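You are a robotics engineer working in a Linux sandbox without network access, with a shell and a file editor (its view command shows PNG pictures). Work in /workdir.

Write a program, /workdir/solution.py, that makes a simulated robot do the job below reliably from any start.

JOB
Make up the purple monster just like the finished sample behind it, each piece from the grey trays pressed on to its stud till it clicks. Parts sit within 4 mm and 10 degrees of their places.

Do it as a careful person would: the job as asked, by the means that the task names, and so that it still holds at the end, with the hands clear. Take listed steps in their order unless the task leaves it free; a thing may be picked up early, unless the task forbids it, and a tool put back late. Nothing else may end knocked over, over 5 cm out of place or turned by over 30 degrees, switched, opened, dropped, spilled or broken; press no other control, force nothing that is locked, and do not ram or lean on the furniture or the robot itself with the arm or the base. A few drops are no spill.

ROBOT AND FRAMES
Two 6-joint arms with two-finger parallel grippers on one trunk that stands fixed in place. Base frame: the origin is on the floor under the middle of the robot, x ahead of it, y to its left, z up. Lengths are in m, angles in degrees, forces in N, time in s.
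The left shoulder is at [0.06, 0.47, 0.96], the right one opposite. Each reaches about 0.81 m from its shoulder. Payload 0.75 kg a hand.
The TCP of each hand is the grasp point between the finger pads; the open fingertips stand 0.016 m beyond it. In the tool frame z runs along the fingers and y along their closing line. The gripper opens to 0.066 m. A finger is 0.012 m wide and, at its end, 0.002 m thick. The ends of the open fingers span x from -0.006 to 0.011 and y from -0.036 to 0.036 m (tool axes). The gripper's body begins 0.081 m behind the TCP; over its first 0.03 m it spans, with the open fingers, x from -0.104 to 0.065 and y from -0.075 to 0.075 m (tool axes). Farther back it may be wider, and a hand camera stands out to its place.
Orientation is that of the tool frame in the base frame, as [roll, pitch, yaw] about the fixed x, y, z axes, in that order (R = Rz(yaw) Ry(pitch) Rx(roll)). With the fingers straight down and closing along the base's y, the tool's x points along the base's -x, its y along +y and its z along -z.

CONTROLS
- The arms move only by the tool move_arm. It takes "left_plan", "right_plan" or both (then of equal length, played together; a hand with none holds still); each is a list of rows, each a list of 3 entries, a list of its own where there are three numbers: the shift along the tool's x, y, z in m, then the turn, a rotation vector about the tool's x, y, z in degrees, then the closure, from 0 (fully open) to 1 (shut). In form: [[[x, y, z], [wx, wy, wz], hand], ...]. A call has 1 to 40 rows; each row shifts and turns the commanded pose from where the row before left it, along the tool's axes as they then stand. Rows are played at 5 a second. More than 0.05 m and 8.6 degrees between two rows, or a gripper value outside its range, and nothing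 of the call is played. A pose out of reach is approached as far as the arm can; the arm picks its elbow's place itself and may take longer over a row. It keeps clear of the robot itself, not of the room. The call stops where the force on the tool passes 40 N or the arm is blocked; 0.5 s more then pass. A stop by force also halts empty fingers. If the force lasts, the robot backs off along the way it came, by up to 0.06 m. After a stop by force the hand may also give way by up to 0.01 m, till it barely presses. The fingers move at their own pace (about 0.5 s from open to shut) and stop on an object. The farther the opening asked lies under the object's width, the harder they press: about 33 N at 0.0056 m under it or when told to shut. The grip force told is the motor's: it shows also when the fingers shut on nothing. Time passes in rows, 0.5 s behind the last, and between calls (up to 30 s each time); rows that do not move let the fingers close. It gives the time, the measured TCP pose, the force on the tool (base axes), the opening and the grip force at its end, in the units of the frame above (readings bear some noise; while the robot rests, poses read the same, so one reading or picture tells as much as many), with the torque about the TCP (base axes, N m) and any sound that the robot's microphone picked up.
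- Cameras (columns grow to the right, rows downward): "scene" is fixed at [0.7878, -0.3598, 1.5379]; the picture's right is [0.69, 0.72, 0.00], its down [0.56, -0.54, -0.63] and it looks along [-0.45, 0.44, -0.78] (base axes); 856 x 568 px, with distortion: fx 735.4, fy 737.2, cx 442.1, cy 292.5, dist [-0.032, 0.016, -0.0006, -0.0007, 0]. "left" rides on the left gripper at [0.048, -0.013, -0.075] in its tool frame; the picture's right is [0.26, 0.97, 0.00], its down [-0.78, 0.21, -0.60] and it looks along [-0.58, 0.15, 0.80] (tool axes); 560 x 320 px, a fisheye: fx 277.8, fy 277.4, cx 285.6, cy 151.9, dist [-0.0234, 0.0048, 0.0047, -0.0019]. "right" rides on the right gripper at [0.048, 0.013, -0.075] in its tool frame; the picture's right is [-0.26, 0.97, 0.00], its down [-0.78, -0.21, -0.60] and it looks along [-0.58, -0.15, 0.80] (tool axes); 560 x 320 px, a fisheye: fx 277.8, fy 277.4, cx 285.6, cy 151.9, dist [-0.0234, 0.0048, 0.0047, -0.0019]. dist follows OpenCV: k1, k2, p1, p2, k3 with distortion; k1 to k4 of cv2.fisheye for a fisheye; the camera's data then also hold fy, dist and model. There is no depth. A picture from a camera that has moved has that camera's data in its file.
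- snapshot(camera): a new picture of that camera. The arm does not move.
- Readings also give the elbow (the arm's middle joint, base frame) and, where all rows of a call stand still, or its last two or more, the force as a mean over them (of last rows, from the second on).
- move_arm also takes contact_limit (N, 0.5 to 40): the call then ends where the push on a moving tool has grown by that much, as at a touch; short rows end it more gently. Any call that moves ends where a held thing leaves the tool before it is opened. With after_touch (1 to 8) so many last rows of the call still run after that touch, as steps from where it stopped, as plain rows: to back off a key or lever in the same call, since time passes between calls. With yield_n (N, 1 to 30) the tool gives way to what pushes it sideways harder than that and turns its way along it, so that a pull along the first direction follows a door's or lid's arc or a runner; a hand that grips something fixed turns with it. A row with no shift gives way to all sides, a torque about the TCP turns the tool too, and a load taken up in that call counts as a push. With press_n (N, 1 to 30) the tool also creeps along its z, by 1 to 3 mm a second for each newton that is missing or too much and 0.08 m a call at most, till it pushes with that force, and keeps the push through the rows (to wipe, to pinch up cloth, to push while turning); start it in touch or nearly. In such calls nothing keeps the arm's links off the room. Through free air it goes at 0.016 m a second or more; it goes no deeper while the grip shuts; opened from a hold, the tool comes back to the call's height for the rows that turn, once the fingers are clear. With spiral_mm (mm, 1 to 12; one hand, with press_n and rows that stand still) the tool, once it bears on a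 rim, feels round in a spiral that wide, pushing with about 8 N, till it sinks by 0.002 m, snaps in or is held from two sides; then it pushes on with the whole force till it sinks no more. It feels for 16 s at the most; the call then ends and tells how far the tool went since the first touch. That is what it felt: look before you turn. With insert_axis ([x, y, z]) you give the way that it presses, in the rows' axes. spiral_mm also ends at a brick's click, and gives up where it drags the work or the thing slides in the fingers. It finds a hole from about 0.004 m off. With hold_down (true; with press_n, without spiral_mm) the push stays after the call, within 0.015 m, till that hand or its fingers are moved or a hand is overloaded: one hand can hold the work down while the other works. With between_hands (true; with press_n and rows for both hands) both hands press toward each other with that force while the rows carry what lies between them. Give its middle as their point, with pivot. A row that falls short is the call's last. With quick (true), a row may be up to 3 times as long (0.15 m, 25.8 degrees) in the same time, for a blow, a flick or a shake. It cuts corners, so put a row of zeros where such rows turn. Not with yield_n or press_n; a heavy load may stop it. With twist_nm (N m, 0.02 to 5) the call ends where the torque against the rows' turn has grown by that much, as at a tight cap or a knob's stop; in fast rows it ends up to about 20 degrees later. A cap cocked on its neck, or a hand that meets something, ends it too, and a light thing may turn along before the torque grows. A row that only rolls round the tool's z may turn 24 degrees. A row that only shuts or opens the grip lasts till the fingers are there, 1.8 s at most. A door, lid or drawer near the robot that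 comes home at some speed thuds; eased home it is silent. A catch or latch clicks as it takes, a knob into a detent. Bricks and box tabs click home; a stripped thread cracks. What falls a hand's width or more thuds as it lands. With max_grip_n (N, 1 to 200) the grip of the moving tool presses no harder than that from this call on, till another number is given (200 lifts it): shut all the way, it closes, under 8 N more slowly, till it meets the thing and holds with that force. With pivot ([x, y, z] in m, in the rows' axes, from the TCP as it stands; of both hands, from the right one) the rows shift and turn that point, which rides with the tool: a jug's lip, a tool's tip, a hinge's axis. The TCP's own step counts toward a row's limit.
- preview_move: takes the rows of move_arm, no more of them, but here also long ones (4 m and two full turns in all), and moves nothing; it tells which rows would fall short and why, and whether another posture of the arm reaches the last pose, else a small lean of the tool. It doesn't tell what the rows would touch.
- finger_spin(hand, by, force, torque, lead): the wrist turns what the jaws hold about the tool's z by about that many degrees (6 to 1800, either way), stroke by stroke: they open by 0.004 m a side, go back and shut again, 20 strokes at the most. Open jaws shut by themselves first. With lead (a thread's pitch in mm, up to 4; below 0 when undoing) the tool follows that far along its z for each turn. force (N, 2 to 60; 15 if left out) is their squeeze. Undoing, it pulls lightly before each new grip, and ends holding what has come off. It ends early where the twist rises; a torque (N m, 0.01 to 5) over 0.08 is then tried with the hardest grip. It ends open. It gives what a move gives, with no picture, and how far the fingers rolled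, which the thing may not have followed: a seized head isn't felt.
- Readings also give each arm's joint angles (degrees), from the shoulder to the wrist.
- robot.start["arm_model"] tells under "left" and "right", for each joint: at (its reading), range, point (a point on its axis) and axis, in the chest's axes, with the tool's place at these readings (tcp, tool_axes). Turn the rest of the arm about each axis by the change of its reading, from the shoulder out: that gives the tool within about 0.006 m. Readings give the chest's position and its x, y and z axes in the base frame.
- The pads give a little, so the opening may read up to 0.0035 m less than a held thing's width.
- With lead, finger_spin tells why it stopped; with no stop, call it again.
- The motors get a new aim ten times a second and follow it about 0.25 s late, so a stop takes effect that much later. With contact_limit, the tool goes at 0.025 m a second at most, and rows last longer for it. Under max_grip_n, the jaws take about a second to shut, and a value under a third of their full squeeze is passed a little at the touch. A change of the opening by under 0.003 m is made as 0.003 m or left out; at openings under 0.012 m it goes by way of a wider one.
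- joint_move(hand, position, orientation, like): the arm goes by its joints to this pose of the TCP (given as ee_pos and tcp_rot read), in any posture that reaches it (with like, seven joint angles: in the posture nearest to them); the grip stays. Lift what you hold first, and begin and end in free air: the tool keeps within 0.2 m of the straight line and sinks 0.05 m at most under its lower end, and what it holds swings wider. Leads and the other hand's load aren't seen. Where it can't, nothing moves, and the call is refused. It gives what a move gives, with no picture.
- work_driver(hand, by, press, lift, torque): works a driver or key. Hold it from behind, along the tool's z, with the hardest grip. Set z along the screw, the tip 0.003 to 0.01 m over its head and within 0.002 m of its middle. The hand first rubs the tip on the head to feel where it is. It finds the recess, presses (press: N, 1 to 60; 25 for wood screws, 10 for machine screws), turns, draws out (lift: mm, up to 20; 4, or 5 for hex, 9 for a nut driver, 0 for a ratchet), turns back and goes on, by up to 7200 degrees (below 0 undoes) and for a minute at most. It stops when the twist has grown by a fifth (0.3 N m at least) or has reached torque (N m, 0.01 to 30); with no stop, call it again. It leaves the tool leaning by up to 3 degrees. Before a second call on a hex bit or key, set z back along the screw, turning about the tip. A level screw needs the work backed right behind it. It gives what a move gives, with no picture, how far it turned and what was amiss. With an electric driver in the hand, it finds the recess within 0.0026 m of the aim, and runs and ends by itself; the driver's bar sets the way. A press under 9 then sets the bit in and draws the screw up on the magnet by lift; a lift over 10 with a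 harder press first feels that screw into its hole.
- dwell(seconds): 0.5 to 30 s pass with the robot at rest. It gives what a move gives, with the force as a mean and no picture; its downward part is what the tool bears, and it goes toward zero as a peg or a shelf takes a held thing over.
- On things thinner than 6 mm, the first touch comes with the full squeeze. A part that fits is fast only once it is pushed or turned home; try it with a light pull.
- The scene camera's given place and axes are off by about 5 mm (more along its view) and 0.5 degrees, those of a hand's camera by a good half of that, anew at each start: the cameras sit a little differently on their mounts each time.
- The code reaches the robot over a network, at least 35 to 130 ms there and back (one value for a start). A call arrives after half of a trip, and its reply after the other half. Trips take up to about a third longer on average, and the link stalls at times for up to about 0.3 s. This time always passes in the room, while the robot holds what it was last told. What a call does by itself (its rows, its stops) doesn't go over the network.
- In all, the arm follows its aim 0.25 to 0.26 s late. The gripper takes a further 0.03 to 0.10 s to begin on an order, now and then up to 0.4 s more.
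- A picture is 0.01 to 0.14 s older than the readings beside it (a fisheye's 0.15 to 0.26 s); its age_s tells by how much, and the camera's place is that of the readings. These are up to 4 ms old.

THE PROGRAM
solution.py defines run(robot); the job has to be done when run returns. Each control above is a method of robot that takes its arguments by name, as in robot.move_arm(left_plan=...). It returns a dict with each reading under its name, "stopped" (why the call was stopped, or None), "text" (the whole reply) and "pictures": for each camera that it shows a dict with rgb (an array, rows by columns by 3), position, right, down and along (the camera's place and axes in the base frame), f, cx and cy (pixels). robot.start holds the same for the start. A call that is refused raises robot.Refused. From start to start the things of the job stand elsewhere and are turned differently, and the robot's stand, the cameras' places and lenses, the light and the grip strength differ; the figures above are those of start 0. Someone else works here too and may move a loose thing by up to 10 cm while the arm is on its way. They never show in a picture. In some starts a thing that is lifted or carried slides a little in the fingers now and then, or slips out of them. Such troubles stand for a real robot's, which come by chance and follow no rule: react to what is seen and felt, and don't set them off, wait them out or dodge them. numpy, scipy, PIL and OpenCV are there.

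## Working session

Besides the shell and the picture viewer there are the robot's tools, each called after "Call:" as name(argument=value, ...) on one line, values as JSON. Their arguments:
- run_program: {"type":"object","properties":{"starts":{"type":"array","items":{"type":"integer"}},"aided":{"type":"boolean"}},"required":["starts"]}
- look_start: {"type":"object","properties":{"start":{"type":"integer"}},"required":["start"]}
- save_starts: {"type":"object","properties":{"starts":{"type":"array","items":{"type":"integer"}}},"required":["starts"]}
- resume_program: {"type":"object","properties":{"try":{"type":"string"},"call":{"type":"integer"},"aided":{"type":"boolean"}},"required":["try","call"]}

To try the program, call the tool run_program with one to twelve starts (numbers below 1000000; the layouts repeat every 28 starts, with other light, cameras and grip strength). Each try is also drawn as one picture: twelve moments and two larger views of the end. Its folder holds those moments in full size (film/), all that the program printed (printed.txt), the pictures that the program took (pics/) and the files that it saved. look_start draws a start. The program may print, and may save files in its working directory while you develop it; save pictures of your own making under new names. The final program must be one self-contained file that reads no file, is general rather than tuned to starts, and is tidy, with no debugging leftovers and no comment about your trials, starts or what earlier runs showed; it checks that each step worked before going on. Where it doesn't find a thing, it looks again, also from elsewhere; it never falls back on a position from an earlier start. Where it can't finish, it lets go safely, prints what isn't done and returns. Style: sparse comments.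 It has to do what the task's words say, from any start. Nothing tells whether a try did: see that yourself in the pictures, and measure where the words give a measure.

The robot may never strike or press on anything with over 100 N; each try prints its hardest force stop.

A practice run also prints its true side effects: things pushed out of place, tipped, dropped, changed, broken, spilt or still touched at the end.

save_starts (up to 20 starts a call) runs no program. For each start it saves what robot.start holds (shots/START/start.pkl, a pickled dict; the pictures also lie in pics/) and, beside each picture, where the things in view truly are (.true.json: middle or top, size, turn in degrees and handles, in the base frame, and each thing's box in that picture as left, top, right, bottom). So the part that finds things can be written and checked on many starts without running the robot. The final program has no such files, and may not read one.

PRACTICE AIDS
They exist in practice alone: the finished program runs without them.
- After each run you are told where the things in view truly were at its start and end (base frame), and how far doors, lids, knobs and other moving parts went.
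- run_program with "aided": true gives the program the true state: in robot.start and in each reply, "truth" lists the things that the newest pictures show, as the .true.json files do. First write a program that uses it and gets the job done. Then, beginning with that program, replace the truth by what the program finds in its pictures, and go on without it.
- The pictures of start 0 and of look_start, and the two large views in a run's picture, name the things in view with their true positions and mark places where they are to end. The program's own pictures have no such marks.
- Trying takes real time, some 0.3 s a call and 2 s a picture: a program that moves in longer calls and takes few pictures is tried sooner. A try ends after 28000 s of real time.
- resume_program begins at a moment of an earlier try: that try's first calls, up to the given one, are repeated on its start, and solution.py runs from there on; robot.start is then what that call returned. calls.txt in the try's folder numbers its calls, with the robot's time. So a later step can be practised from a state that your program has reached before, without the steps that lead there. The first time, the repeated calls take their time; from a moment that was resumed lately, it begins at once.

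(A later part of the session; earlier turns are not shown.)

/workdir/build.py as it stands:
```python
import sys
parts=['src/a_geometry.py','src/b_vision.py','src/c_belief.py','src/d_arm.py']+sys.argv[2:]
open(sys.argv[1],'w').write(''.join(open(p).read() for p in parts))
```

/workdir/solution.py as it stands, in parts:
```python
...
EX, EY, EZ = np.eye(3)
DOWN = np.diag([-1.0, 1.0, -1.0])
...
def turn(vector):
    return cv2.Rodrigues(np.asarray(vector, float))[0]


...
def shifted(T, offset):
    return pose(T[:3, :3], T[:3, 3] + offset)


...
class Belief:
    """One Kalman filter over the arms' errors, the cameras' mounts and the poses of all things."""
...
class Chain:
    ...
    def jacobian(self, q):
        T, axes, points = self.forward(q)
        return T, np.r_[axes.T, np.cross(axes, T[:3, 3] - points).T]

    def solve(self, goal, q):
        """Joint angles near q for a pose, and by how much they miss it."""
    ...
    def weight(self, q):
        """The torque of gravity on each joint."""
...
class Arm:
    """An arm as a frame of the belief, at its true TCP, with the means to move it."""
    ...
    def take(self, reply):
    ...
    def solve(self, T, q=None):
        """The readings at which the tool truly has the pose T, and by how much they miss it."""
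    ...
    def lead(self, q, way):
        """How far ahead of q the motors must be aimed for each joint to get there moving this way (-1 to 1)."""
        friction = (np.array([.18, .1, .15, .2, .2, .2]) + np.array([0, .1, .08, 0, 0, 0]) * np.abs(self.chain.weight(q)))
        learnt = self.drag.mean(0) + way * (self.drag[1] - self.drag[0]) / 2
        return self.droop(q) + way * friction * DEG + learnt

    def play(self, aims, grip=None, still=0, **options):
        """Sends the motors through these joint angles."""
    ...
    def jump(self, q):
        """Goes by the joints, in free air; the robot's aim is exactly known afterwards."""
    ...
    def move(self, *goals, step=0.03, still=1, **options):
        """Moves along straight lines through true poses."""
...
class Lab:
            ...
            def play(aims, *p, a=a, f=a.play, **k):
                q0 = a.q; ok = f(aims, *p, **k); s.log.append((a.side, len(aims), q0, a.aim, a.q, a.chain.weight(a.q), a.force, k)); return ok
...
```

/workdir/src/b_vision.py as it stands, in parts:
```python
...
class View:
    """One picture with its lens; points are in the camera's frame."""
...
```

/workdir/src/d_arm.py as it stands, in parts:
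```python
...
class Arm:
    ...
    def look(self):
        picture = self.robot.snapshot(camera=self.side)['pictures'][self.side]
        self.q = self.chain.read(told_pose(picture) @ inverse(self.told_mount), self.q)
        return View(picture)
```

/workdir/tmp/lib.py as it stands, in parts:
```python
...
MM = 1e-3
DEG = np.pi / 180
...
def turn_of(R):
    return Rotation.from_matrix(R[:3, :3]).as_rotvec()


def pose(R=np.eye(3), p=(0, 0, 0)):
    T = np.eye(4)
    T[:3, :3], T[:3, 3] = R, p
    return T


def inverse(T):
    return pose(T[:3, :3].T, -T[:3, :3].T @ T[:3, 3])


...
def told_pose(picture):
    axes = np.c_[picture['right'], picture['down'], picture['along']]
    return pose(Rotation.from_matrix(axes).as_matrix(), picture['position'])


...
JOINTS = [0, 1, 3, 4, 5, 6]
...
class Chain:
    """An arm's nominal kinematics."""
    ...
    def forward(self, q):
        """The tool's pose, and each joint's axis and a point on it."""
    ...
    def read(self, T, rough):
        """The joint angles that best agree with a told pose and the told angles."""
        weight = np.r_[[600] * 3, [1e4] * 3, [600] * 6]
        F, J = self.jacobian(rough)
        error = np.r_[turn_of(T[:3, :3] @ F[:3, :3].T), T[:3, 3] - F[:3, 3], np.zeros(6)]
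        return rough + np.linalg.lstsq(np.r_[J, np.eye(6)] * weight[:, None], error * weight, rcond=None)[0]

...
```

View /workdir/tmp/z.png

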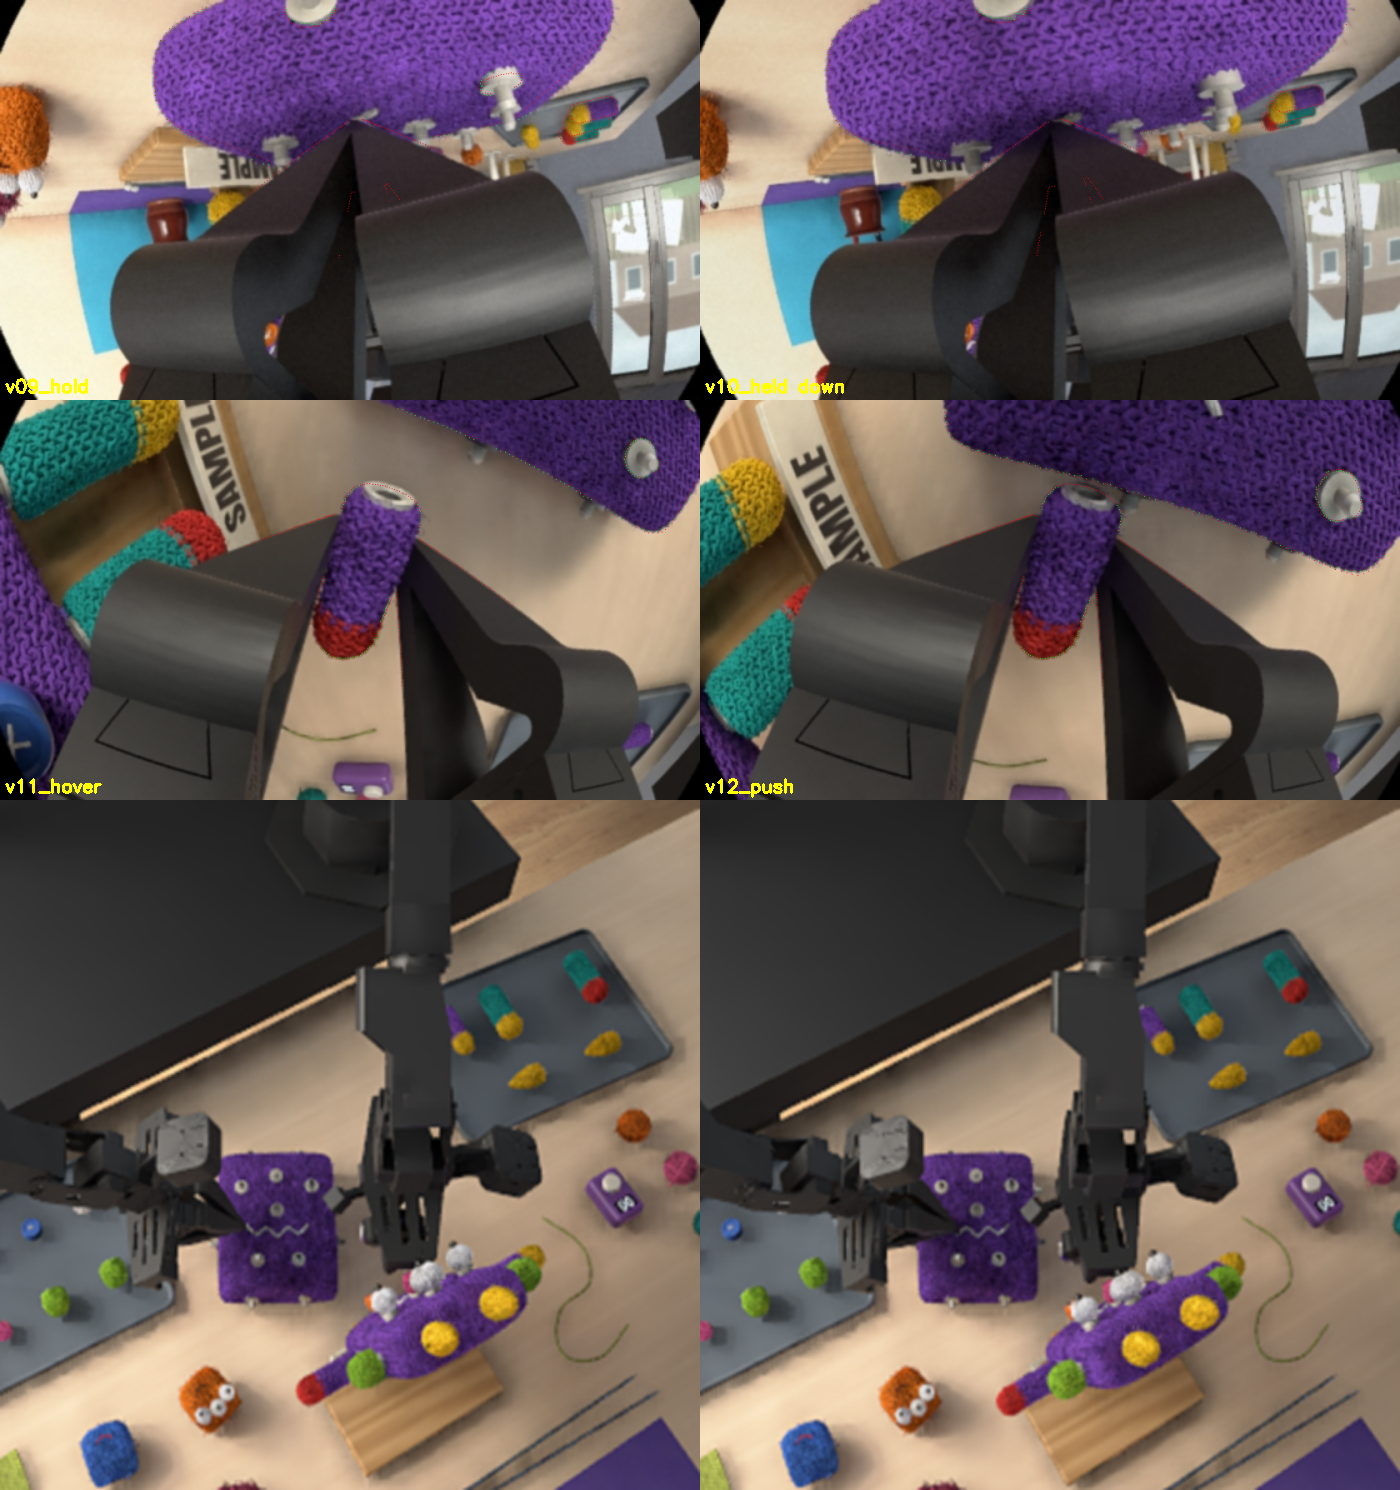

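```bash
cd /workdir
cat > tmp/lay.py <<'EOF'
import json,glob,numpy as np
def layout(s):
    T={}
    for f in glob.glob(f'/workdir/shots/{s}/pics/*.true.json'):
        for t in json.load(open(f))['things']: T[t['name'],tuple(t['centre'])]=t
    return list(T.values())
if __name__=='__main__':
  names=set()
  for s in range(28):
    T=layout(s); names|={t['name'] for t in T}
    g=lambda n:' '.join('%.2f %5.2f %4.0f'%(t['centre'][0],t['centre'][1],t['yaw']) for t in T if n in t['name']) or ' '*15
    c=lambda n:' '.join('%.2f %5.2f'%(t['centre'][0],t['centre'][1]) for t in T if n in t['name'])
    print('%2d body'%s,g('body'),'| face',g('face tray'),'| limb',g('limb tray'),'| sample',g('sample'),'| ears',c('ear'),'| big',c('big'))
  print(names); print([t for s in range(28) for t in layout(s) if 'sample' in t['name']][:1])
EOF
python tmp/lay.py
```

```text
 0 body 0.53  0.25    7 | face 0.45 -0.11  -88 | limb                 | sample                 | ears 0.48 -0.02 0.49 -0.08 | big 0.49 -0.19
 1 body 0.50  0.25   84 | face 0.47  0.01  -99 | limb                 | sample                 | ears 0.53  0.09 0.52  0.03 | big 0.50 -0.08
 2 body 0.41  0.20  -41 | face 0.30 -0.12  -81 | limb                 | sample                 | ears 0.33 -0.03 0.34 -0.08 | big 0.35 -0.19
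 3 body 0.38  0.17   61 | face 0.30 -0.07  -93 | limb                 | sample                 | ears 0.34  0.01 0.34 -0.04 | big 0.34 -0.15
 4 body 0.45  0.20 -171 | face 0.36 -0.11  -78 | limb                 | sample                 | ears 0.38 -0.02 0.40 -0.08 | big 0.42 -0.19
 5 body 0.53  0.15 -152 | face 0.49 -0.17  -86 | limb                 | sample                 | ears 0.52 -0.09 0.53 -0.15 | big 0.53 -0.26
 6 body 0.50  0.25  -14 | face 0.38 -0.12  -92 | limb                 | sample                 | ears 0.43 -0.04 0.42 -0.10 | big 0.42 -0.21
 7 body 0.55  0.25  -21 | face 0.49 -0.04  -90 | limb                 | sample                 | ears 0.53  0.04 0.53 -0.02 | big 0.53 -0.13
 8 body 0.48  0.26 -161 | face 0.40 -0.11  -97 | limb                 | sample                 | ears 0.46 -0.04 0.45 -0.10 | big 0.43 -0.20
 9 body 0.50  0.19   86 | face 0.46 -0.10  -97 | limb                 | sample                 | ears 0.51 -0.02 0.51 -0.08 | big 0.49 -0.18
10 body 0.46  0.24   91 | face 0.37 -0.07  -85 | limb                 | sample                 | ears 0.41  0.02 0.41 -0.04 | big 0.42 -0.15
11 body 0.49  0.17  170 | face 0.50 -0.09  -89 | limb                 | sample                 | ears 0.54 -0.00 0.54 -0.06 | big 0.55 -0.17
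12 body 0.49  0.30  -83 | face 0.49 -0.04  -95 | limb                 | sample                 | ears 0.54  0.04 0.53 -0.02 | big 0.52 -0.13
13 body 0.44  0.29   75 | face 0.41 -0.01  -87 | limb                 | sample                 | ears 0.44  0.07 0.45  0.01 | big 0.45 -0.10
14 body 0.58  0.19   -5 | face 0.43 -0.17  -88 | limb                 | sample                 | ears 0.47 -0.08 0.47 -0.14 | big 0.47 -0.25
15 body 0.42  0.21  124 | face 0.39 -0.04  -87 | limb                 | sample                 | ears 0.43  0.04 0.43 -0.02 | big 0.44 -0.13
16 body 0.35  0.27   37 | face 0.36  0.01  -92 | limb                 | sample                 | ears 0.40  0.10 0.40  0.04 | big 0.40 -0.07
17 body 0.48  0.11 -127 | face 0.45 -0.13  -94 | limb                 | sample                 | ears 0.49 -0.05 0.49 -0.11 | big 0.48 -0.22
18 body 0.34  0.21  147 | face 0.34 -0.07  -95 | limb                 | sample                 | ears 0.39  0.01 0.39 -0.05 | big 0.38 -0.16
19 body 0.53  0.32   78 | face 0.46 -0.02  -98 | limb                 | sample                 | ears 0.51  0.06 0.51 -0.01 | big 0.49 -0.11
20 body 0.41  0.21   38 | face 0.36 -0.12  -97 | limb                 | sample                 | ears 0.41 -0.04 0.41 -0.10 | big 0.40 -0.20
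21 body 0.34  0.07  -20 | face                 | limb                 | sample 0.55  0.12  -76 | ears 0.32 -0.14 0.32 -0.20 | big 0.32 -0.31
22 body 0.35  0.19  152 | face 0.36 -0.20 -100 | limb                 | sample                 | ears 0.41 -0.12 0.40 -0.18 | big 0.38 -0.29
23 body 0.41  0.20   57 | face 0.30 -0.05  -83 | limb                 | sample                 | ears 0.33  0.04 0.34 -0.02 | big 0.35 -0.13
24 body 0.39  0.19  171 | face                 | limb                 | sample 0.58  0.17  -90 | ears 0.36 -0.06 0.35 -0.11 | big 0.34 -0.22
25 body 0.45  0.29  105 | face 0.45 -0.07  -97 | limb                 | sample                 | ears 0.50  0.01 0.49 -0.05 | big 0.48 -0.16
26 body 0.47  0.24 -173 | face 0.46 -0.07  -85 | limb                 | sample                 | ears 0.49  0.02 0.50 -0.04 | big 0.51 -0.15
27 body 0.48  0.21  150 | face 0.41 -0.08  -89 | limb                 | sample                 | ears 0.45  0.01 0.45 -0.05 | big 0.46 -0.16
{'finished sample', 'monster ear', 'monster belly button', 'monster red-footed leg', 'monster small eye', 'monster yellow-handed arm', 'monster yellow-footed leg', 'monster horn', 'monster nose', 'face tray', 'monster big eye', 'monster red-handed arm', 'monster body'}
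[{'name': 'finished sample', 'centre': [0.549, 0.117, 0.887], 'size': [0.233, 0.108, 0.274], 'yaw': -76.0, 'tilt': 0, 'foot_top_z': [0.75, 1.024], 'box': [202, 110, 381, 315]}]
```

```bash
cd /workdir; python build.py tmp/lib.py dev/dbg.py; cat > tmp/t2.py <<'EOF'
exec(open('/workdir/tmp/lib.py').read())
D=pickle.load(open('runs/007_start0/log.pkl','rb'))
def tp(r,s): return pose(Rotation.from_euler('xyz',r[s+'_tcp_rot'],degrees=True).as_matrix(),r[s+'_ee_pos'])
for s in('left','right'):
    ch=Chain(D['start'],s); M0=inverse(tp(D['start'],s))@told_pose(D['start']['pictures'][s]); o=[];o2=[]
    for e in D['log']:
        if e['kind']=='snap' and e['cam']==s:
            d=inverse(tp(e['r'],s))@told_pose(e['pic'])@inverse(M0); o.append(np.r_[d[:3,3]/MM,turn_of(d)/DEG])
            q0=np.radians(e['r'][s+'_joint angles'])[JOINTS]; q=ch.read(tp(e['r'],s),q0); d=inverse(tp(e['r'],s))@ch.forward(q)[0]; o2.append(np.r_[d[:3,3]/MM,turn_of(d)/DEG,(q-q0)/DEG])
    print(s,M0[:3,3]/MM,'mean',np.mean(o,0),'sd',np.std(o,0)); print('   read',np.mean(o2,0),np.std(o2,0))
for k in (0,3,5,8):
    d=pickle.load(open(f'shots/{k}/start.pkl','rb')); print([ (inverse(tp(d,s))@told_pose(d['pictures'][s]))[:3,3]/MM for s in('left','right')], d['chest position'],d['chest axes'][0])
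print(D['start']['arm_model']['left'])
EOF
python tmp/t2.py; cat runs/010_start3/pics/*left.json | head -c 600
```

```text
left [ 48.33 -13.33 -74.49] mean [ 0.07  0.28  0.05 -0.03  0.   -0.05] sd [0.32 0.15 0.18 0.05 0.04 0.02]
   read [ 0.01  0.   -0.01 -0.01 -0.   -0.01 -0.01  0.03 -0.02 -0.   -0.02 -0.01] [0.01 0.01 0.01 0.02 0.02 0.02 0.03 0.03 0.04 0.02 0.02 0.02]
right [ 48.81  11.82 -75.05] mean [ 0.18  0.86 -0.15 -0.05  0.1  -0.05] sd [0.37 0.54 0.25 0.05 0.06 0.03]
   read [ 0.   -0.   -0.   -0.    0.   -0.01 -0.    0.01 -0.02  0.   -0.02  0.01] [0.01 0.01 0.   0.03 0.02 0.02 0.03 0.03 0.03 0.02 0.02 0.02]
[array([ 48.33, -13.33, -74.49]), array([ 48.81,  11.82, -75.05])] [-0.0, -0.0001, 0.9601] [1.0, -0.0002, 0.0]
[array([ 48.13, -12.36, -74.46]), array([ 47.97,  13.85, -75.24])] [0.0001, 0.0001, 0.9599] [1.0, -0.0002, 0.0]
[array([ 48.37, -13.03, -74.05]), array([ 48.98,  11.79, -75.35])] [0.0001, -0.0003, 0.9599] [1.0, 0.0, 0.0]
[array([ 47.99, -12.83, -74.33]), array([ 47.62,  11.96, -75.33])] [-0.0001, -0.0002, 0.96] [1.0, 0.0, 0.0]
{'at': [51.34, 13.26, 0.0, 77.34, 0.01, 90.41, 51.08], 'range': [[-175.0, 175.0], [-104.0, 70.0], [0.0, 0.0], [2.0, 178.0], [-175.0, 175.0], [-105.0, 126.0], [-175.0, 175.0]], 'point': [[0.06, 0.47, -0.048], [0.06, 0.47, 0.0], [0.06, 0.47, 0.0], [0.1392, 0.371, 0.2783], [0.2641, 0.2149, 0.2762], [0.3266, 0.1368, 0.2752], [0.3254, 0.1382, 0.1705]], 'axis': [[0.0, 0.0, -1.0], [0.7808, 0.6247, 0.0], [0.0, 0.0, 0.0], [0.7808, 0.6247, 0.0], [-0.6247, 0.7808, 0.0105], [0.7808, 0.6247, -0.0002], [0.0112, -0.0137, 0.9998]], 'slides': [False, False, False, False, False, False, False], 'tcp': [0.3244, 0.1395, 0.0755], 'tool_axes': [[-0.9999, 0.0037, 0.0105], [0.0038, 0.9999, 0.0137], [-0.0104, 0.0137, -0.9999]]}
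{"position": [0.247, 0.1833, 1.1793], "right": [-0.2535, 0.9672, 0.0132], "down": [0.7811, 0.1967, 0.5926], "along": [0.5706, 0.1605, -0.8054], "f": 277.8, "cx": 285.6, "cy": 151.9, "fy": 277.4, "dist": [-0.0234, 0.0048, 0.0047, -0.0019], "model": "fisheye", "age_s": 0.19}{"position": [0.2808, 0.1633, 1.0053], "right": [-0.2085, 0.9779, 0.0143], "down": [0.775, 0.1562, 0.6124], "along": [0.5967, 0.1387, -0.7905], "f": 277.8, "cx": 285.6, "cy": 151.9, "fy": 277.4, "dist": [-0.0234, 0.0048, 0.0047, -0.0019], "model": "fisheye", "age_s": 0.172}{"position": [0.3211, 0.2257, 0.9545], "right": [0.61
```

```bash
cd /workdir; python - <<'EOF'
p='src/d_arm.py'; s=open(p).read()
s=s.replace("""        picture = self.robot.snapshot(camera=self.side)['pictures'][self.side]
        self.q = self.chain.read(told_pose(picture) @ inverse(self.told_mount), self.q)
        return View(picture)
""","""        return View(self.robot.snapshot(camera=self.side)['pictures'][self.side])
""")
open(p,'w').write(s)
import pickle,numpy as np; np.set_printoptions(precision=2,suppress=True,linewidth=200)
L=pickle.load(open('runs/010_start3/moves.pkl','rb'))
for e in L[:19]: print(e[0][0],'%2d'%e[1],'dq',np.degrees(e[4]-e[2]).clip(-9,9),'c-q',np.degrees(e[3]-e[4]),'g',e[5][1:5])
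EOF
```

```text
r 10 dq [-9.  -9.   9.   2.9 -9.  -9. ] c-q [-0.57 -0.5  -0.22  0.15 -0.38 -0.74] g [2.27 3.49 0.01 0.07]
l  8 dq [-1.27  9.    9.   -1.44 -9.   -3.38] c-q [-0.25 -0.23 -0.12 -0.11 -0.26 -0.42] g [5.61 3.27 0.07 0.05]
l  9 dq [-5.24  5.36  2.89 -0.13 -8.18 -9.  ] c-q [-0.15 -0.35 -0.43  0.12 -0.13 -0.42] g [5.9  3.08 0.   0.07]
l 14 dq [ 5.51  3.29 -9.    0.35  6.4   9.  ] c-q [ 0.19 -0.49 -0.75 -0.07  0.08  0.22] g [6.29 3.18 0.08 0.  ]
l 17 dq [-9.   -9.    9.    0.11 -9.   -9.  ] c-q [-0.11 -0.24 -0.49 -0.03 -0.16 -0.16] g [ 3.29  2.4  -0.02  0.06]
l  3 dq [ 0.45  8.31  1.69 -0.2  -9.    0.79] c-q [ 0.24  0.01 -0.   -0.19 -0.45  0.41] g [ 3.64  1.92 -0.02  0.06]
l  4 dq [ 0.13  5.49  0.62 -0.11 -5.98  0.36] c-q [ 0.16 -0.16 -0.1  -0.18 -0.17  0.19] g [ 3.85  1.6  -0.01  0.06]
l  1 dq [ 0.07  0.3  -0.14 -0.02  0.07  0.1 ] c-q [ 0.16 -0.25 -0.43 -0.17 -0.24  0.1 ] g [ 3.86  1.59 -0.01  0.06]
l  1 dq [0. 0. 0. 0. 0. 0.] c-q [ 0.08 -0.49  0.09 -0.17 -0.24  0.1 ] g [ 3.86  1.59 -0.01  0.06]
l  1 dq [ 0.02 -0.01  0.02 -0.02  0.   -0.03] c-q [ 0.02 -0.6   0.11 -0.14 -0.24  0.13] g [ 3.86  1.59 -0.01  0.06]
l  1 dq [-0.09  0.    0.26  0.05 -0.39 -0.07] c-q [-0.11 -0.22 -0.12 -0.19  0.15  0.2 ] g [ 3.85  1.57 -0.01  0.06]
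l  1 dq [ 0.09 -0.24  0.03 -0.42  0.12  0.58] c-q [ 0.12 -1.06 -0.22  0.23  0.02 -0.39] g [ 3.84  1.59 -0.01  0.06]
l  1 dq [ 0.16  0.08 -0.04  0.02 -0.04 -0.07] c-q [ 0.08 -0.12 -0.53  0.21  0.07 -0.31] g [ 3.84  1.58 -0.01  0.06]
l  1 dq [-0.13 -0.07  0.05  0.07 -0.29 -0.29] c-q [-0.09 -0.01 -0.45  0.14  0.36 -0.02] g [ 3.84  1.59 -0.01  0.07]
l  1 dq [ 0.01  0.1  -0.03  0.49  0.1  -0.61] c-q [ 0.14 -0.11  0.1  -0.34  0.26  0.59] g [ 3.85  1.58 -0.01  0.06]
l  1 dq [-0.14 -0.08  0.07  0.04  0.21  0.01] c-q [-0.13 -0.29  0.03 -0.39  0.05  0.58] g [ 3.84  1.58 -0.01  0.06]
l  1 dq [-0.02  0.17 -0.27 -0.5   0.29  0.91] c-q [-0.12 -0.12 -0.35  0.11 -0.24 -0.32] g [ 3.86  1.58 -0.01  0.06]
l  0 dq [ 0.    0.03 -0.06  0.06  0.02 -0.12] c-q [-0.13 -0.15 -0.3   0.05 -0.26 -0.2 ] g [ 3.86  1.59 -0.01  0.06]
l  3 dq [-0.   -9.   -1.29  0.52  9.   -0.7 ] c-q [ 0.07 -0.84 -0.77 -0.21  0.3   0.42] g [ 3.45  2.18 -0.02  0.06]
```

```bash
cd /workdir; cat > dev/e4.py <<'EOF'
def run(robot):
    B = Belief(); L = Arm(robot, B, 'left'); R = Arm(robot, B, 'right'); R.jump(R.solve(pose(DOWN, [.25, -.35, 1.05]))[0]); out = []
    L.jump(L.solve(pose(turn(EZ * .4) @ DOWN, [.36, .28, .86]))[0]); T = L.chain.forward(L.aim)[0]; c = L.aim
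    for name, d in (('rz', [0, 0, 0, 0, 0, .1]), ('ry', [0, 0, 0, 0, .1, 0]), ('rx', [0, 0, 0, .1, 0, 0]), ('z', [0, 0, .0003, 0, 0, 0]), ('x', [.0003, 0, 0, 0, 0, 0])):
        for sg in [1] * 22 + [-1] * 22:
            v = np.array(d) * sg; L.take(robot.move_arm(left_plan=[[v[:3].tolist(), v[3:].tolist(), 0]]))
            T = T @ pose(turn(v[3:] * DEG), v[:3]); c = L.chain.solve(T, c)[0]; out.append((name, c, L.q))
    pickle.dump(out, open('out.pkl', 'wb'))
EOF
python build.py solution.py dev/dbg.py dev/e4.py
cat > tmp/j3.py <<'EOF'
import pickle,numpy as np,cv2,glob
o=pickle.load(open(sorted(glob.glob('runs/*/out.pkl'))[-1],'rb'))
im=np.full((6*160,1560,3),255,np.uint8)
for j in range(6):
    c=np.degrees([e[1][j] for e in o]); q=np.degrees([e[2][j] for e in o]); m=(c.min()+c.max())/2
    for y,col in((c,(255,0,0)),(q,(0,0,255))):
        pts=np.c_[np.arange(len(y))*7+10,160*j+80-(y-m)*30].astype(np.int32); cv2.polylines(im,[pts],False,col,1,cv2.LINE_AA)
        for p in pts: cv2.circle(im,tuple(p.tolist()),1,col,-1)
cv2.imwrite('tmp/z.png',im)
EOF
```

```text
(no output)
```

Call:
run_program(starts=[3], aided=true)

```text
start 3: the program ran to its end; ended at 185 s after 222 calls; force stops 0; side effects: none; picture: runs/011_start3/film.png
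truly, at the start (base frame, m): monster body middle [0.381, 0.173, 0.771], turned 61.0 degrees; monster big eye middle [0.335, -0.155, 0.766], turned -93.0 degrees; monster nose middle [0.337, -0.1, 0.762], turned -93.0 degrees; monster small eye middle [0.262, 0.019, 0.765], turned -93.0 degrees; monster belly button middle [0.26, -0.036, 0.76], turned -93.0 degrees; monster horn middle [0.38, 0.579, 0.765], turned 80.0 degrees; monster ear middle [0.342, 0.015, 0.766], turned -93.0 degrees; monster yellow-handed arm middle [0.286, 0.453, 0.764], turned -96.0 degrees; monster red-footed leg middle [0.304, 0.617, 0.767], turned -96.0 degrees; monster small eye middle [0.257, -0.091, 0.765], turned -93.0 degrees; monster belly button middle [0.255, -0.146, 0.76], turned -93.0 degrees; monster horn middle [0.371, 0.484, 0.765], turned 80.0 degrees; monster ear middle [0.34, -0.045, 0.766], turned -93.0 degrees; monster red-handed arm middle [0.296, 0.563, 0.764], turned -96.0 degrees; monster yellow-footed leg middle [0.293, 0.508, 0.767], turned -96.0 degrees; face tray middle [0.298, -0.068, 0.755], turned -93.0 degrees
truly, at the end (base frame, m): monster body middle [0.381, 0.173, 0.771], turned 61.0 degrees; monster big eye middle [0.335, -0.155, 0.766], turned -93.0 degrees; monster nose middle [0.337, -0.1, 0.762], turned -93.0 degrees; monster small eye middle [0.262, 0.019, 0.765], turned -93.0 degrees; monster belly button middle [0.26, -0.036, 0.76], turned -93.0 degrees; monster horn middle [0.38, 0.579, 0.765], turned 80.0 degrees; monster ear middle [0.342, 0.015, 0.766], turned -93.0 degrees; monster yellow-handed arm middle [0.286, 0.453, 0.764], turned -96.0 degrees; monster red-footed leg middle [0.304, 0.617, 0.767], turned -96.0 degrees; monster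 small eye middle [0.257, -0.091, 0.765], turned -93.0 degrees; monster belly button middle [0.255, -0.146, 0.76], turned -93.0 degrees; monster horn middle [0.371, 0.484, 0.765], turned 80.0 degrees; monster ear middle [0.34, -0.045, 0.766], turned -93.0 degrees; monster red-handed arm middle [0.296, 0.563, 0.764], turned -96.0 degrees; monster yellow-footed leg middle [0.293, 0.508, 0.767], turned -96.0 degrees; finished sample middle [0.557, 0.208, 0.887], turned -91.0 degrees
```

```bash
cd /workdir; python tmp/j3.py
```

```text
(no output)
```

View /workdir/tmp/z.png

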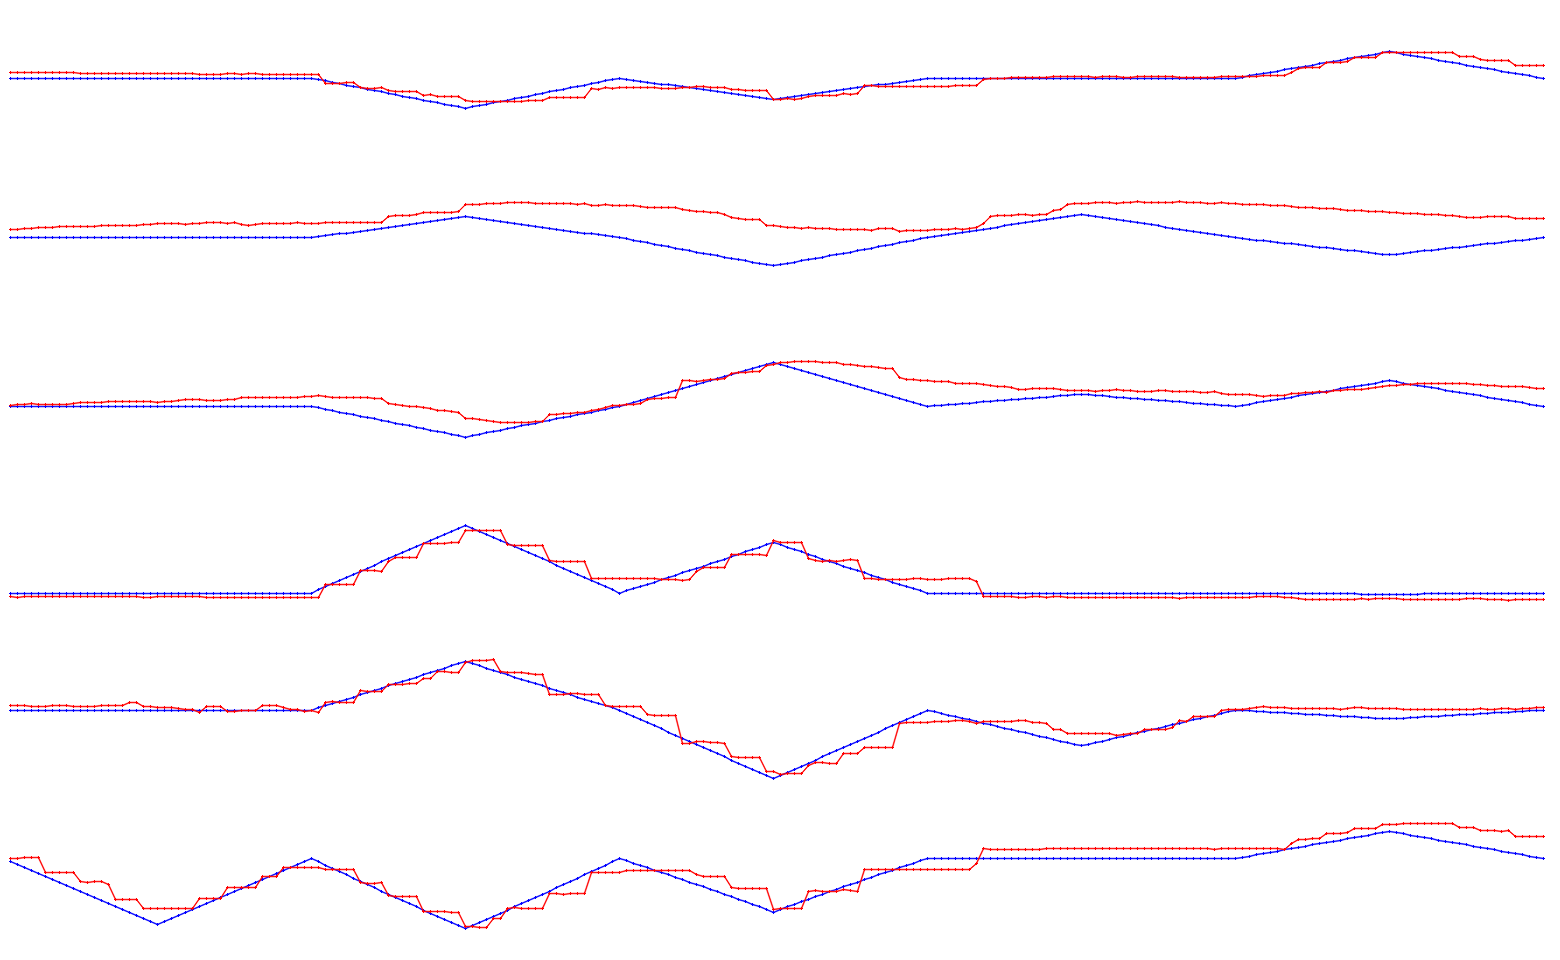

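```bash
cd /workdir
cat > dev/e5.py <<'EOF'
def run(robot):
    B = Belief(); L = Arm(robot, B, 'left'); R = Arm(robot, B, 'right'); R.jump(R.solve(pose(DOWN, [.25, -.35, 1.05]))[0]); rng = np.random.default_rng(0)
    L.jump(L.q)
    def err(T): return (T - L.world)[:3, 3] / MM
    for i in range(6):
        T = pose(turn(EZ * rng.uniform(0, 1.5)) @ DOWN, [rng.uniform(.3, .42), rng.uniform(.05, .28), .86]); d = -EZ if i % 2 else -EY
        L.move(shifted(T, -d * .03)); L.move(T, step=.01); q = L.solve(T)[0]; J = L.chain.jacobian(q)[1]
        way = np.linalg.solve(J, np.r_[0, 0, 0, d]); s = np.where(way >= 0, 1, -1); c = q + L.lead(q, s); ex = np.array([.6, 1.6, 1.1, .6, .6, .6]) * DEG * s
        o = []
        for k in range(5):
            L.play([c - ex, c - ex, c - ex / 2, c], still=1); e = err(T); o.append(e)
            c = c + np.linalg.solve(J, np.r_[0, 0, 0, e * MM])
        print('A', i, *o, 'lag', (L.aim - L.q) / DEG, s, L.chain.weight(q)[1:3]); c = L.aim; o = []
        for k in range(1, 4): L.play([c + way * .003 * k]); o.append(err(shifted(T, d * .003 * k)))
        print('   on', *o)
        if i < 3:
            o = []; t0 = L.reply['time_s']
            for k in range(6):
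                aim = L.aim + np.array([0, 0, 0, .15, .15, .15]) * DEG; Tc = L.chain.forward(aim)[0]
                L.take(robot.joint_move(hand='left', position=Tc[:3, 3].tolist(), orientation=Rotation.from_matrix(Tc[:3, :3]).as_euler('xyz', True).tolist(), like=np.insert(np.degrees(aim), 2, 0).tolist())); L.aim = aim
                o.append((aim - L.q)[3:] / DEG)
            print('   B', *o, L.reply['time_s'] - t0)
EOF
python build.py solution.py dev/dbg.py dev/e5.py
```

```text
(no output)
```

Call:
run_program(starts=[3], aided=true)

```text
start 3: the program ran to its end; ended at 107 s after 80 calls; force stops 0; side effects: none; picture: runs/012_start3/film.png
truly, at the start (base frame, m): monster body middle [0.381, 0.173, 0.771], turned 61.0 degrees; monster big eye middle [0.335, -0.155, 0.766], turned -93.0 degrees; monster nose middle [0.337, -0.1, 0.762], turned -93.0 degrees; monster small eye middle [0.262, 0.019, 0.765], turned -93.0 degrees; monster belly button middle [0.26, -0.036, 0.76], turned -93.0 degrees; monster horn middle [0.38, 0.579, 0.765], turned 80.0 degrees; monster ear middle [0.342, 0.015, 0.766], turned -93.0 degrees; monster yellow-handed arm middle [0.286, 0.453, 0.764], turned -96.0 degrees; monster red-footed leg middle [0.304, 0.617, 0.767], turned -96.0 degrees; monster small eye middle [0.257, -0.091, 0.765], turned -93.0 degrees; monster belly button middle [0.255, -0.146, 0.76], turned -93.0 degrees; monster horn middle [0.371, 0.484, 0.765], turned 80.0 degrees; monster ear middle [0.34, -0.045, 0.766], turned -93.0 degrees; monster red-handed arm middle [0.296, 0.563, 0.764], turned -96.0 degrees; monster yellow-footed leg middle [0.293, 0.508, 0.767], turned -96.0 degrees; face tray middle [0.298,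 -0.068, 0.755], turned -93.0 degrees
truly, at the end (base frame, m): monster body middle [0.381, 0.173, 0.771], turned 61.0 degrees; monster big eye middle [0.335, -0.155, 0.766], turned -93.0 degrees; monster nose middle [0.337, -0.1, 0.762], turned -93.0 degrees; monster small eye middle [0.262, 0.019, 0.765], turned -93.0 degrees; monster belly button middle [0.26, -0.036, 0.76], turned -93.0 degrees; monster horn middle [0.38, 0.579, 0.765], turned 80.0 degrees; monster ear middle [0.342, 0.015, 0.766], turned -93.0 degrees; monster yellow-handed arm middle [0.286, 0.453, 0.764], turned -96.0 degrees; monster red-footed leg middle [0.304, 0.617, 0.767], turned -96.0 degrees; monster small eye middle [0.257, -0.091, 0.765], turned -93.0 degrees; monster belly button middle [0.255, -0.146, 0.76], turned -93.0 degrees; monster horn middle [0.371, 0.484, 0.765], turned 80.0 degrees; monster ear middle [0.34, -0.045, 0.766], turned -93.0 degrees; monster red-handed arm middle [0.296, 0.563, 0.764], turned -96.0 degrees; monster yellow-footed leg middle [0.293, 0.508, 0.767], turned -96.0 degrees; finished sample middle [0.557, 0.208, 0.887], turned -91.0 degrees
A 0 [-0.81 -0.09 -3.08] [0.02 1.07 0.13] [ 0.43 -2.24  3.38] [-0.1   1.49 -2.96] [ 0.01 -0.03  0.31] lag [ 0.19 -0.32 -0.91 -0.17  0.16  0.23] [ 1  1 -1 -1  1  1] [7.29 3.18]
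   on [-0.1   0.57  0.37] [-0.5   0.46  0.6 ] [-0.02  0.38  1.25]
   B [-0.    0.33  0.26] [0.03 0.06 0.03] [0.17 0.18 0.16] [ 0.27 -0.17 -0.09] [ 0.42 -0.05  0.06] [0.02 0.   0.16] 4.899999999999999
A 1 [-1.34  0.67 -2.06] [ 0.17 -0.43 -0.49] [ 0.77 -0.05  1.21] [-1.42  1.44 -0.56] [ 0.99 -0.36  0.6 ] lag [-0.29 -0.24 -0.12  0.23  0.11 -0.32] [-1  1  1  1 -1 -1] [5.78 2.96]
   on [ 1.28 -0.45 -0.31] [ 1.39 -0.46 -0.52] [ 1.61 -0.67 -1.02]
   B [-0.04  0.01 -0.08] [0.09 0.13 0.08] [ 0.25  0.28 -0.07] [-0.09 -0.    0.05] [ 0.06  0.18 -0.1 ] [0.2  0.29 0.07] 5.0
A 2 [-0.86 -0.05 -2.23] [-0.84  1.24 -1.32] [ 1.36 -0.56  1.53] [ 0.66 -0.56  0.34] [-0.26 -0.15 -0.65] lag [ 0.25 -0.05 -1.13 -0.39  0.35  0.2 ] [ 1  1 -1 -1  1  1] [6.44 3.03]
   on [-0.64  0.43  0.59] [-1.05 -0.17 -0.29] [-0.67  0.14 -0.54]
   B [-0.23  0.49  0.44] [-0.1   0.06  0.41] [ 0.15  0.22 -0.16] [0.03 0.08 0.01] [0.18 0.19 0.16] [0.11 0.03 0.01] 4.900000000000006
A 3 [ 0.06  1.99 -3.72] [-1.   -0.13  1.86] [-0.8  -0.24  1.46] [ 1.17 -0.31 -1.45] [-0.01 -2.11  0.83] lag [-0.08 -0.29 -0.58  0.21  0.18 -0.08] [-1  1  1  1 -1 -1] [8.04 3.3 ]
   on [ 0.5  -2.23  0.41] [ 0.22 -1.65 -0.08] [-0.25 -0.89 -0.55]
A 4 [-0.66 -0.27 -0.89] [0.06 1.21 1.18] [ 0.35 -0.97 -1.03] [ 0.04  0.42 -0.11] [-0.23 -1.49 -0.23] lag [ 0.38  0.05 -1.15 -0.28  0.5   0.22] [ 1  1 -1 -1  1  1] [4.87 2.71]
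   on [ 0.36 -1.1  -0.31] [ 0.74 -0.5  -0.27] [ 0.33 -1.19  0.16]
A 5 [-0.55  1.44 -2.11] [-0.62 -1.95  1.06] [ 0.78  0.73 -0.43] [0.59 0.13 0.46] [-0.03  0.33 -1.13] lag [-0.28 -0.06 -0.43  0.23  0.17 -0.43] [-1  1  1  1 -1 -1] [6.7  3.12]
   on [-0.59  0.6  -0.52] [-0.41  0.32 -1.33] [-0.18  0.19 -0.83]
```

```bash
cd /workdir; cat > tmp/j4.py <<'EOF'
exec(open('/workdir/tmp/lib.py').read())
o=pickle.load(open('runs/011_start3/out.pkl','rb')); ch=Chain(pickle.load(open('shots/3/start.pkl','rb')),'left')
print(o[0][1]/DEG)
last=-9
for k in range(1,len(o)):
    d=(o[k][2]-o[k-1][2])/DEG
    if np.abs(d).max()>.085:
        print('%3d %-2s +%-2d dq'%(k,o[k][0],k-last),d,'before',(o[k-1][1]-o[k-1][2])[3:]/DEG,'after',(o[k][1]-o[k][2])/DEG); last=k
EOF
python tmp/j4.py
```

```text
[ 32.34  10.1  115.53   0.03  52.46  55.08]
  5 rz +14 dq [-0.    0.01  0.    0.   -0.01 -0.5 ] before [ 0.1  -0.13 -0.54] after [-0.2  -0.34 -0.06  0.1  -0.12 -0.13]
 10 rz +5  dq [-0.02 -0.    0.03 -0.    0.   -0.31] before [ 0.1  -0.13 -0.52] after [-0.16 -0.38 -0.12  0.1  -0.13 -0.32]
 14 rz +4  dq [-0.    0.    0.02 -0.   -0.   -0.1 ] before [ 0.13 -0.15 -0.63] after [-0.16 -0.41 -0.15  0.13 -0.15 -0.62]
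 15 rz +1  dq [-0.    0.01  0.    0.   -0.01 -0.5 ] before [ 0.13 -0.15 -0.62] after [-0.16 -0.42 -0.15  0.12 -0.14 -0.22]
 17 rz +2  dq [-0.01 -0.    0.    0.    0.12 -0.01] before [ 0.12 -0.14 -0.32] after [-0.14 -0.42 -0.15  0.12 -0.26 -0.42]
 19 rz +2  dq [-0.    0.02 -0.   -0.01 -0.13 -0.3 ] before [ 0.12 -0.26 -0.52] after [-0.14 -0.44 -0.15  0.13 -0.13 -0.32]
 27 rz +8  dq [-0.01  0.02 -0.    0.01 -0.11  0.34] before [ 0.13 -0.01 -0.02] after [-0.14 -0.48 -0.24  0.12  0.09 -0.26]
 28 rz +1  dq [ 0.    0.02 -0.03 -0.01  0.2   0.01] before [ 0.12  0.09 -0.26] after [-0.14 -0.5  -0.2   0.13 -0.1  -0.17]
 31 rz +3  dq [ 0.   -0.01  0.02 -0.   -0.14  0.35] before [ 0.13 -0.1   0.03] after [-0.14 -0.49 -0.23  0.13  0.04 -0.22]
 36 rz +5  dq [-0.02  0.03 -0.   -0.    0.15  0.39] before [0.13 0.01 0.18] after [-0.13 -0.46 -0.3   0.14 -0.15 -0.11]
 39 rz +3  dq [-0.    0.   -0.   -0.   -0.06  0.3 ] before [ 0.14 -0.14  0.09] after [-0.12 -0.48 -0.29  0.14 -0.08 -0.11]
 45 ry +6  dq [-0.28  0.03 -0.05  0.44  0.31 -0.07] before [0.26 0.14 0.18] after [ 0.07 -0.43 -0.42 -0.08 -0.1   0.14]
 50 ry +5  dq [-0.16 -0.    0.    0.45  0.39 -0.46] before [ 0.34  0.17 -0.3 ] after [-0.01 -0.3  -0.61 -0.01 -0.15  0.05]
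 54 ry +4  dq [-0.07  0.2  -0.17  0.34  0.25 -0.43] before [ 0.31  0.12 -0.27] after [-0.11 -0.36 -0.6   0.08 -0.05  0.06]
 55 ry +1  dq [-0.07  0.03 -0.02  0.13 -0.01 -0.02] before [ 0.08 -0.05  0.06] after [-0.09 -0.36 -0.63  0.06  0.03 -0.03]
 59 ry +4  dq [-0.12  0.07 -0.01  0.46  0.17 -0.5 ] before [ 0.35  0.23 -0.35] after [-0.17 -0.33 -0.72 -0.01  0.13  0.04]
 61 ry +2  dq [-0.05  0.01 -0.07  0.01  0.21 -0.03] before [ 0.09  0.18 -0.07] after [-0.21 -0.29 -0.71  0.18  0.05 -0.15]
 65 ry +4  dq [-0.12  0.23 -0.19  0.42  0.32 -0.48] before [ 0.46  0.29 -0.45] after [-0.27 -0.41 -0.63  0.14  0.05 -0.07]
 69 ry +4  dq [-0.01  0.01 -0.03  0.02  0.02  0.29] before [-0.13 -0.26  0.25] after [-0.04 -0.57 -0.32 -0.25 -0.36  0.07]
 70 ry +1  dq [ 0.01  0.   -0.03 -0.02 -0.41  0.01] before [-0.25 -0.36  0.07] after [ 0.   -0.6  -0.25 -0.33 -0.02  0.16]
 71 ry +1  dq [-0.01  0.03 -0.01 -0.46 -0.03  0.33] before [-0.33 -0.02  0.16] after [ 0.05 -0.67 -0.19  0.03 -0.07 -0.06]
 77 ry +6  dq [ 0.11 -0.    0.21 -0.51 -0.67  0.5 ] before [-0.44 -0.39  0.49] after [ 0.19 -0.83 -0.19 -0.03  0.21  0.1 ]
 83 ry +6  dq [ 0.29 -0.04  0.08 -0.58 -0.01  0.71] before [-0.53 -0.17  0.62] after [ 0.16 -0.96 -0.06 -0.06 -0.23  0.02]
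 85 ry +2  dq [ 0.03  0.02  0.1   0.03 -0.38  0.01] before [-0.16 -0.3   0.13] after [ 0.23 -1.04 -0.07 -0.29 -0.    0.23]
 91 rx +6  dq [-0.   -0.02  0.13 -0.01 -0.26  0.  ] before [-0.26 -0.43  0.16] after [ 0.18 -1.19  0.05 -0.18 -0.27  0.08]
 96 rx +5  dq [ 0.01 -0.07  0.56 -0.02 -0.93  0.01] before [ 0.14 -0.66 -0.23] after [ 0.03 -1.32 -0.26  0.24  0.16 -0.32]
 98 rx +2  dq [ 0.04 -0.05 -0.02  0.27  0.05 -0.16] before [ 0.31  0.05 -0.4 ] after [-0.08 -1.35 -0.12  0.12 -0.1  -0.32]
 99 rx +1  dq [-0.01 -0.02  0.03  0.15 -0.   -0.05] before [ 0.12 -0.1  -0.32] after [-0.1  -1.38 -0.08  0.04 -0.2  -0.35]
103 rx +4  dq [-0.09 -0.11  0.15  0.43 -0.44 -0.38] before [ 0.28 -0.44 -0.59] after [-0.13 -1.37 -0.03 -0.07 -0.11 -0.29]
108 rx +5  dq [ 0.01 -0.17  0.2  -0.03 -0.48  0.01] before [ 0.25 -0.52 -0.62] after [-0.29 -1.32  0.03  0.36 -0.14 -0.71]
109 rx +1  dq [-0.31 -0.02  0.04  0.49 -0.01 -0.7 ] before [ 0.36 -0.14 -0.71] after [-0.01 -1.34  0.05 -0.05 -0.23 -0.1 ]
114 rx +5  dq [ 0.1   0.01  0.01 -0.56  0.26  0.57] before [-0.33  0.23  0.22] after [ 0.04 -1.06 -0.39  0.15  0.08 -0.27]
115 rx +1  dq [ 0.02 -0.01 -0.01 -0.07  0.1   0.03] before [ 0.15  0.08 -0.27] after [ 0.06 -1.   -0.44  0.14  0.08 -0.21]
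119 rx +4  dq [ 0.04  0.   -0.08  0.04  0.33  0.06] before [-0.07  0.43  0.07] after [ 0.14 -0.81 -0.6  -0.19  0.2   0.09]
122 rx +3  dq [ 0.28 -0.01 -0.02 -0.6   0.18  0.72] before [-0.34  0.4   0.3 ] after [-0.05 -0.66 -0.75  0.19  0.32 -0.34]
127 rx +5  dq [ 0.01 -0.09 -0.3   0.    0.8   0.01] before [-0.1   0.72 -0.01] after [ 0.15 -0.39 -0.69 -0.17  0.02  0.06]
138 z  +11 dq [ 0.01  0.02  0.   -0.11 -0.07  0.19] before [-0.48  0.04  0.36] after [ 0.23 -0.09 -0.63 -0.38  0.06  0.17]
139 z  +1  dq [ 0.2   0.15 -0.01 -0.5   0.07  0.5 ] before [-0.38  0.06  0.17] after [ 0.03 -0.2  -0.6   0.12 -0.07 -0.33]
140 z  +1  dq [ 0.03  0.23 -0.06  0.   -0.01 -0.03] before [ 0.12 -0.07 -0.33] after [-0.01 -0.4  -0.52  0.12 -0.12 -0.3 ]
149 z  +9  dq [ 0.03  0.16  0.01  0.01 -0.19  0.01] before [ 0.14 -0.47 -0.32] after [-0.06 -0.28 -0.27  0.13 -0.33 -0.33]
151 z  +2  dq [-0.01  0.17 -0.05 -0.01 -0.15 -0.  ] before [ 0.13 -0.4  -0.33] after [-0.04 -0.4  -0.17  0.14 -0.31 -0.32]
162 z  +11 dq [ 0.   -0.    0.01  0.01  0.12 -0.  ] before [ 0.15  0.01 -0.33] after [-0.05 -0.73 -0.27  0.14 -0.05 -0.33]
167 z  +5  dq [-0.03  0.01  0.   -0.03  0.24 -0.01] before [ 0.14  0.1  -0.33] after [-0.02 -0.91 -0.34  0.17 -0.09 -0.32]
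169 z  +2  dq [ 0.01  0.01 -0.01 -0.01  0.15  0.01] before [ 0.15 -0.01 -0.32] after [-0.04 -0.96 -0.37  0.15 -0.1  -0.32]
173 z  +4  dq [ 0.03  0.03 -0.05  0.    0.23  0.01] before [ 0.14  0.06 -0.31] after [-0.05 -1.09 -0.4   0.14 -0.11 -0.33]
183 x  +10 dq [ 0.11 -0.04  0.06  0.   -0.04  0.2 ] before [ 0.13 -0.19 -0.01] after [ 0.12 -1.24 -0.12  0.12 -0.17 -0.17]
184 x  +1  dq [ 0.12 -0.02  0.01 -0.05 -0.01  0.12] before [ 0.12 -0.17 -0.17] after [ 0.04 -1.25 -0.09  0.17 -0.17 -0.26]
188 x  +4  dq [ 0.18  0.   -0.    0.01 -0.    0.19] before [ 0.2  -0.22 -0.16] after [-0.   -1.32  0.03  0.19 -0.24 -0.3 ]
192 x  +4  dq [ 0.14 -0.02  0.    0.02  0.04  0.16] before [ 0.2  -0.26 -0.19] after [ 0.   -1.34  0.11  0.17 -0.3  -0.31]
196 x  +4  dq [ 0.15  0.01  0.03  0.   -0.01  0.13] before [ 0.16 -0.33 -0.19] after [-0.   -1.41  0.17  0.15 -0.33 -0.28]
207 x  +11 dq [-0.12 -0.06  0.01  0.01 -0.   -0.11] before [ 0.2  -0.2  -0.62] after [-0.26 -1.   -0.3   0.19 -0.18 -0.55]
210 x  +3  dq [-0.11 -0.01 -0.   -0.01  0.01 -0.1 ] before [ 0.17 -0.17 -0.62] after [-0.26 -0.9  -0.39  0.18 -0.17 -0.56]
215 x  +5  dq [-0.17 -0.04  0.02  0.04 -0.01 -0.2 ] before [ 0.23 -0.11 -0.73] after [-0.27 -0.75 -0.51  0.19 -0.09 -0.57]
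```

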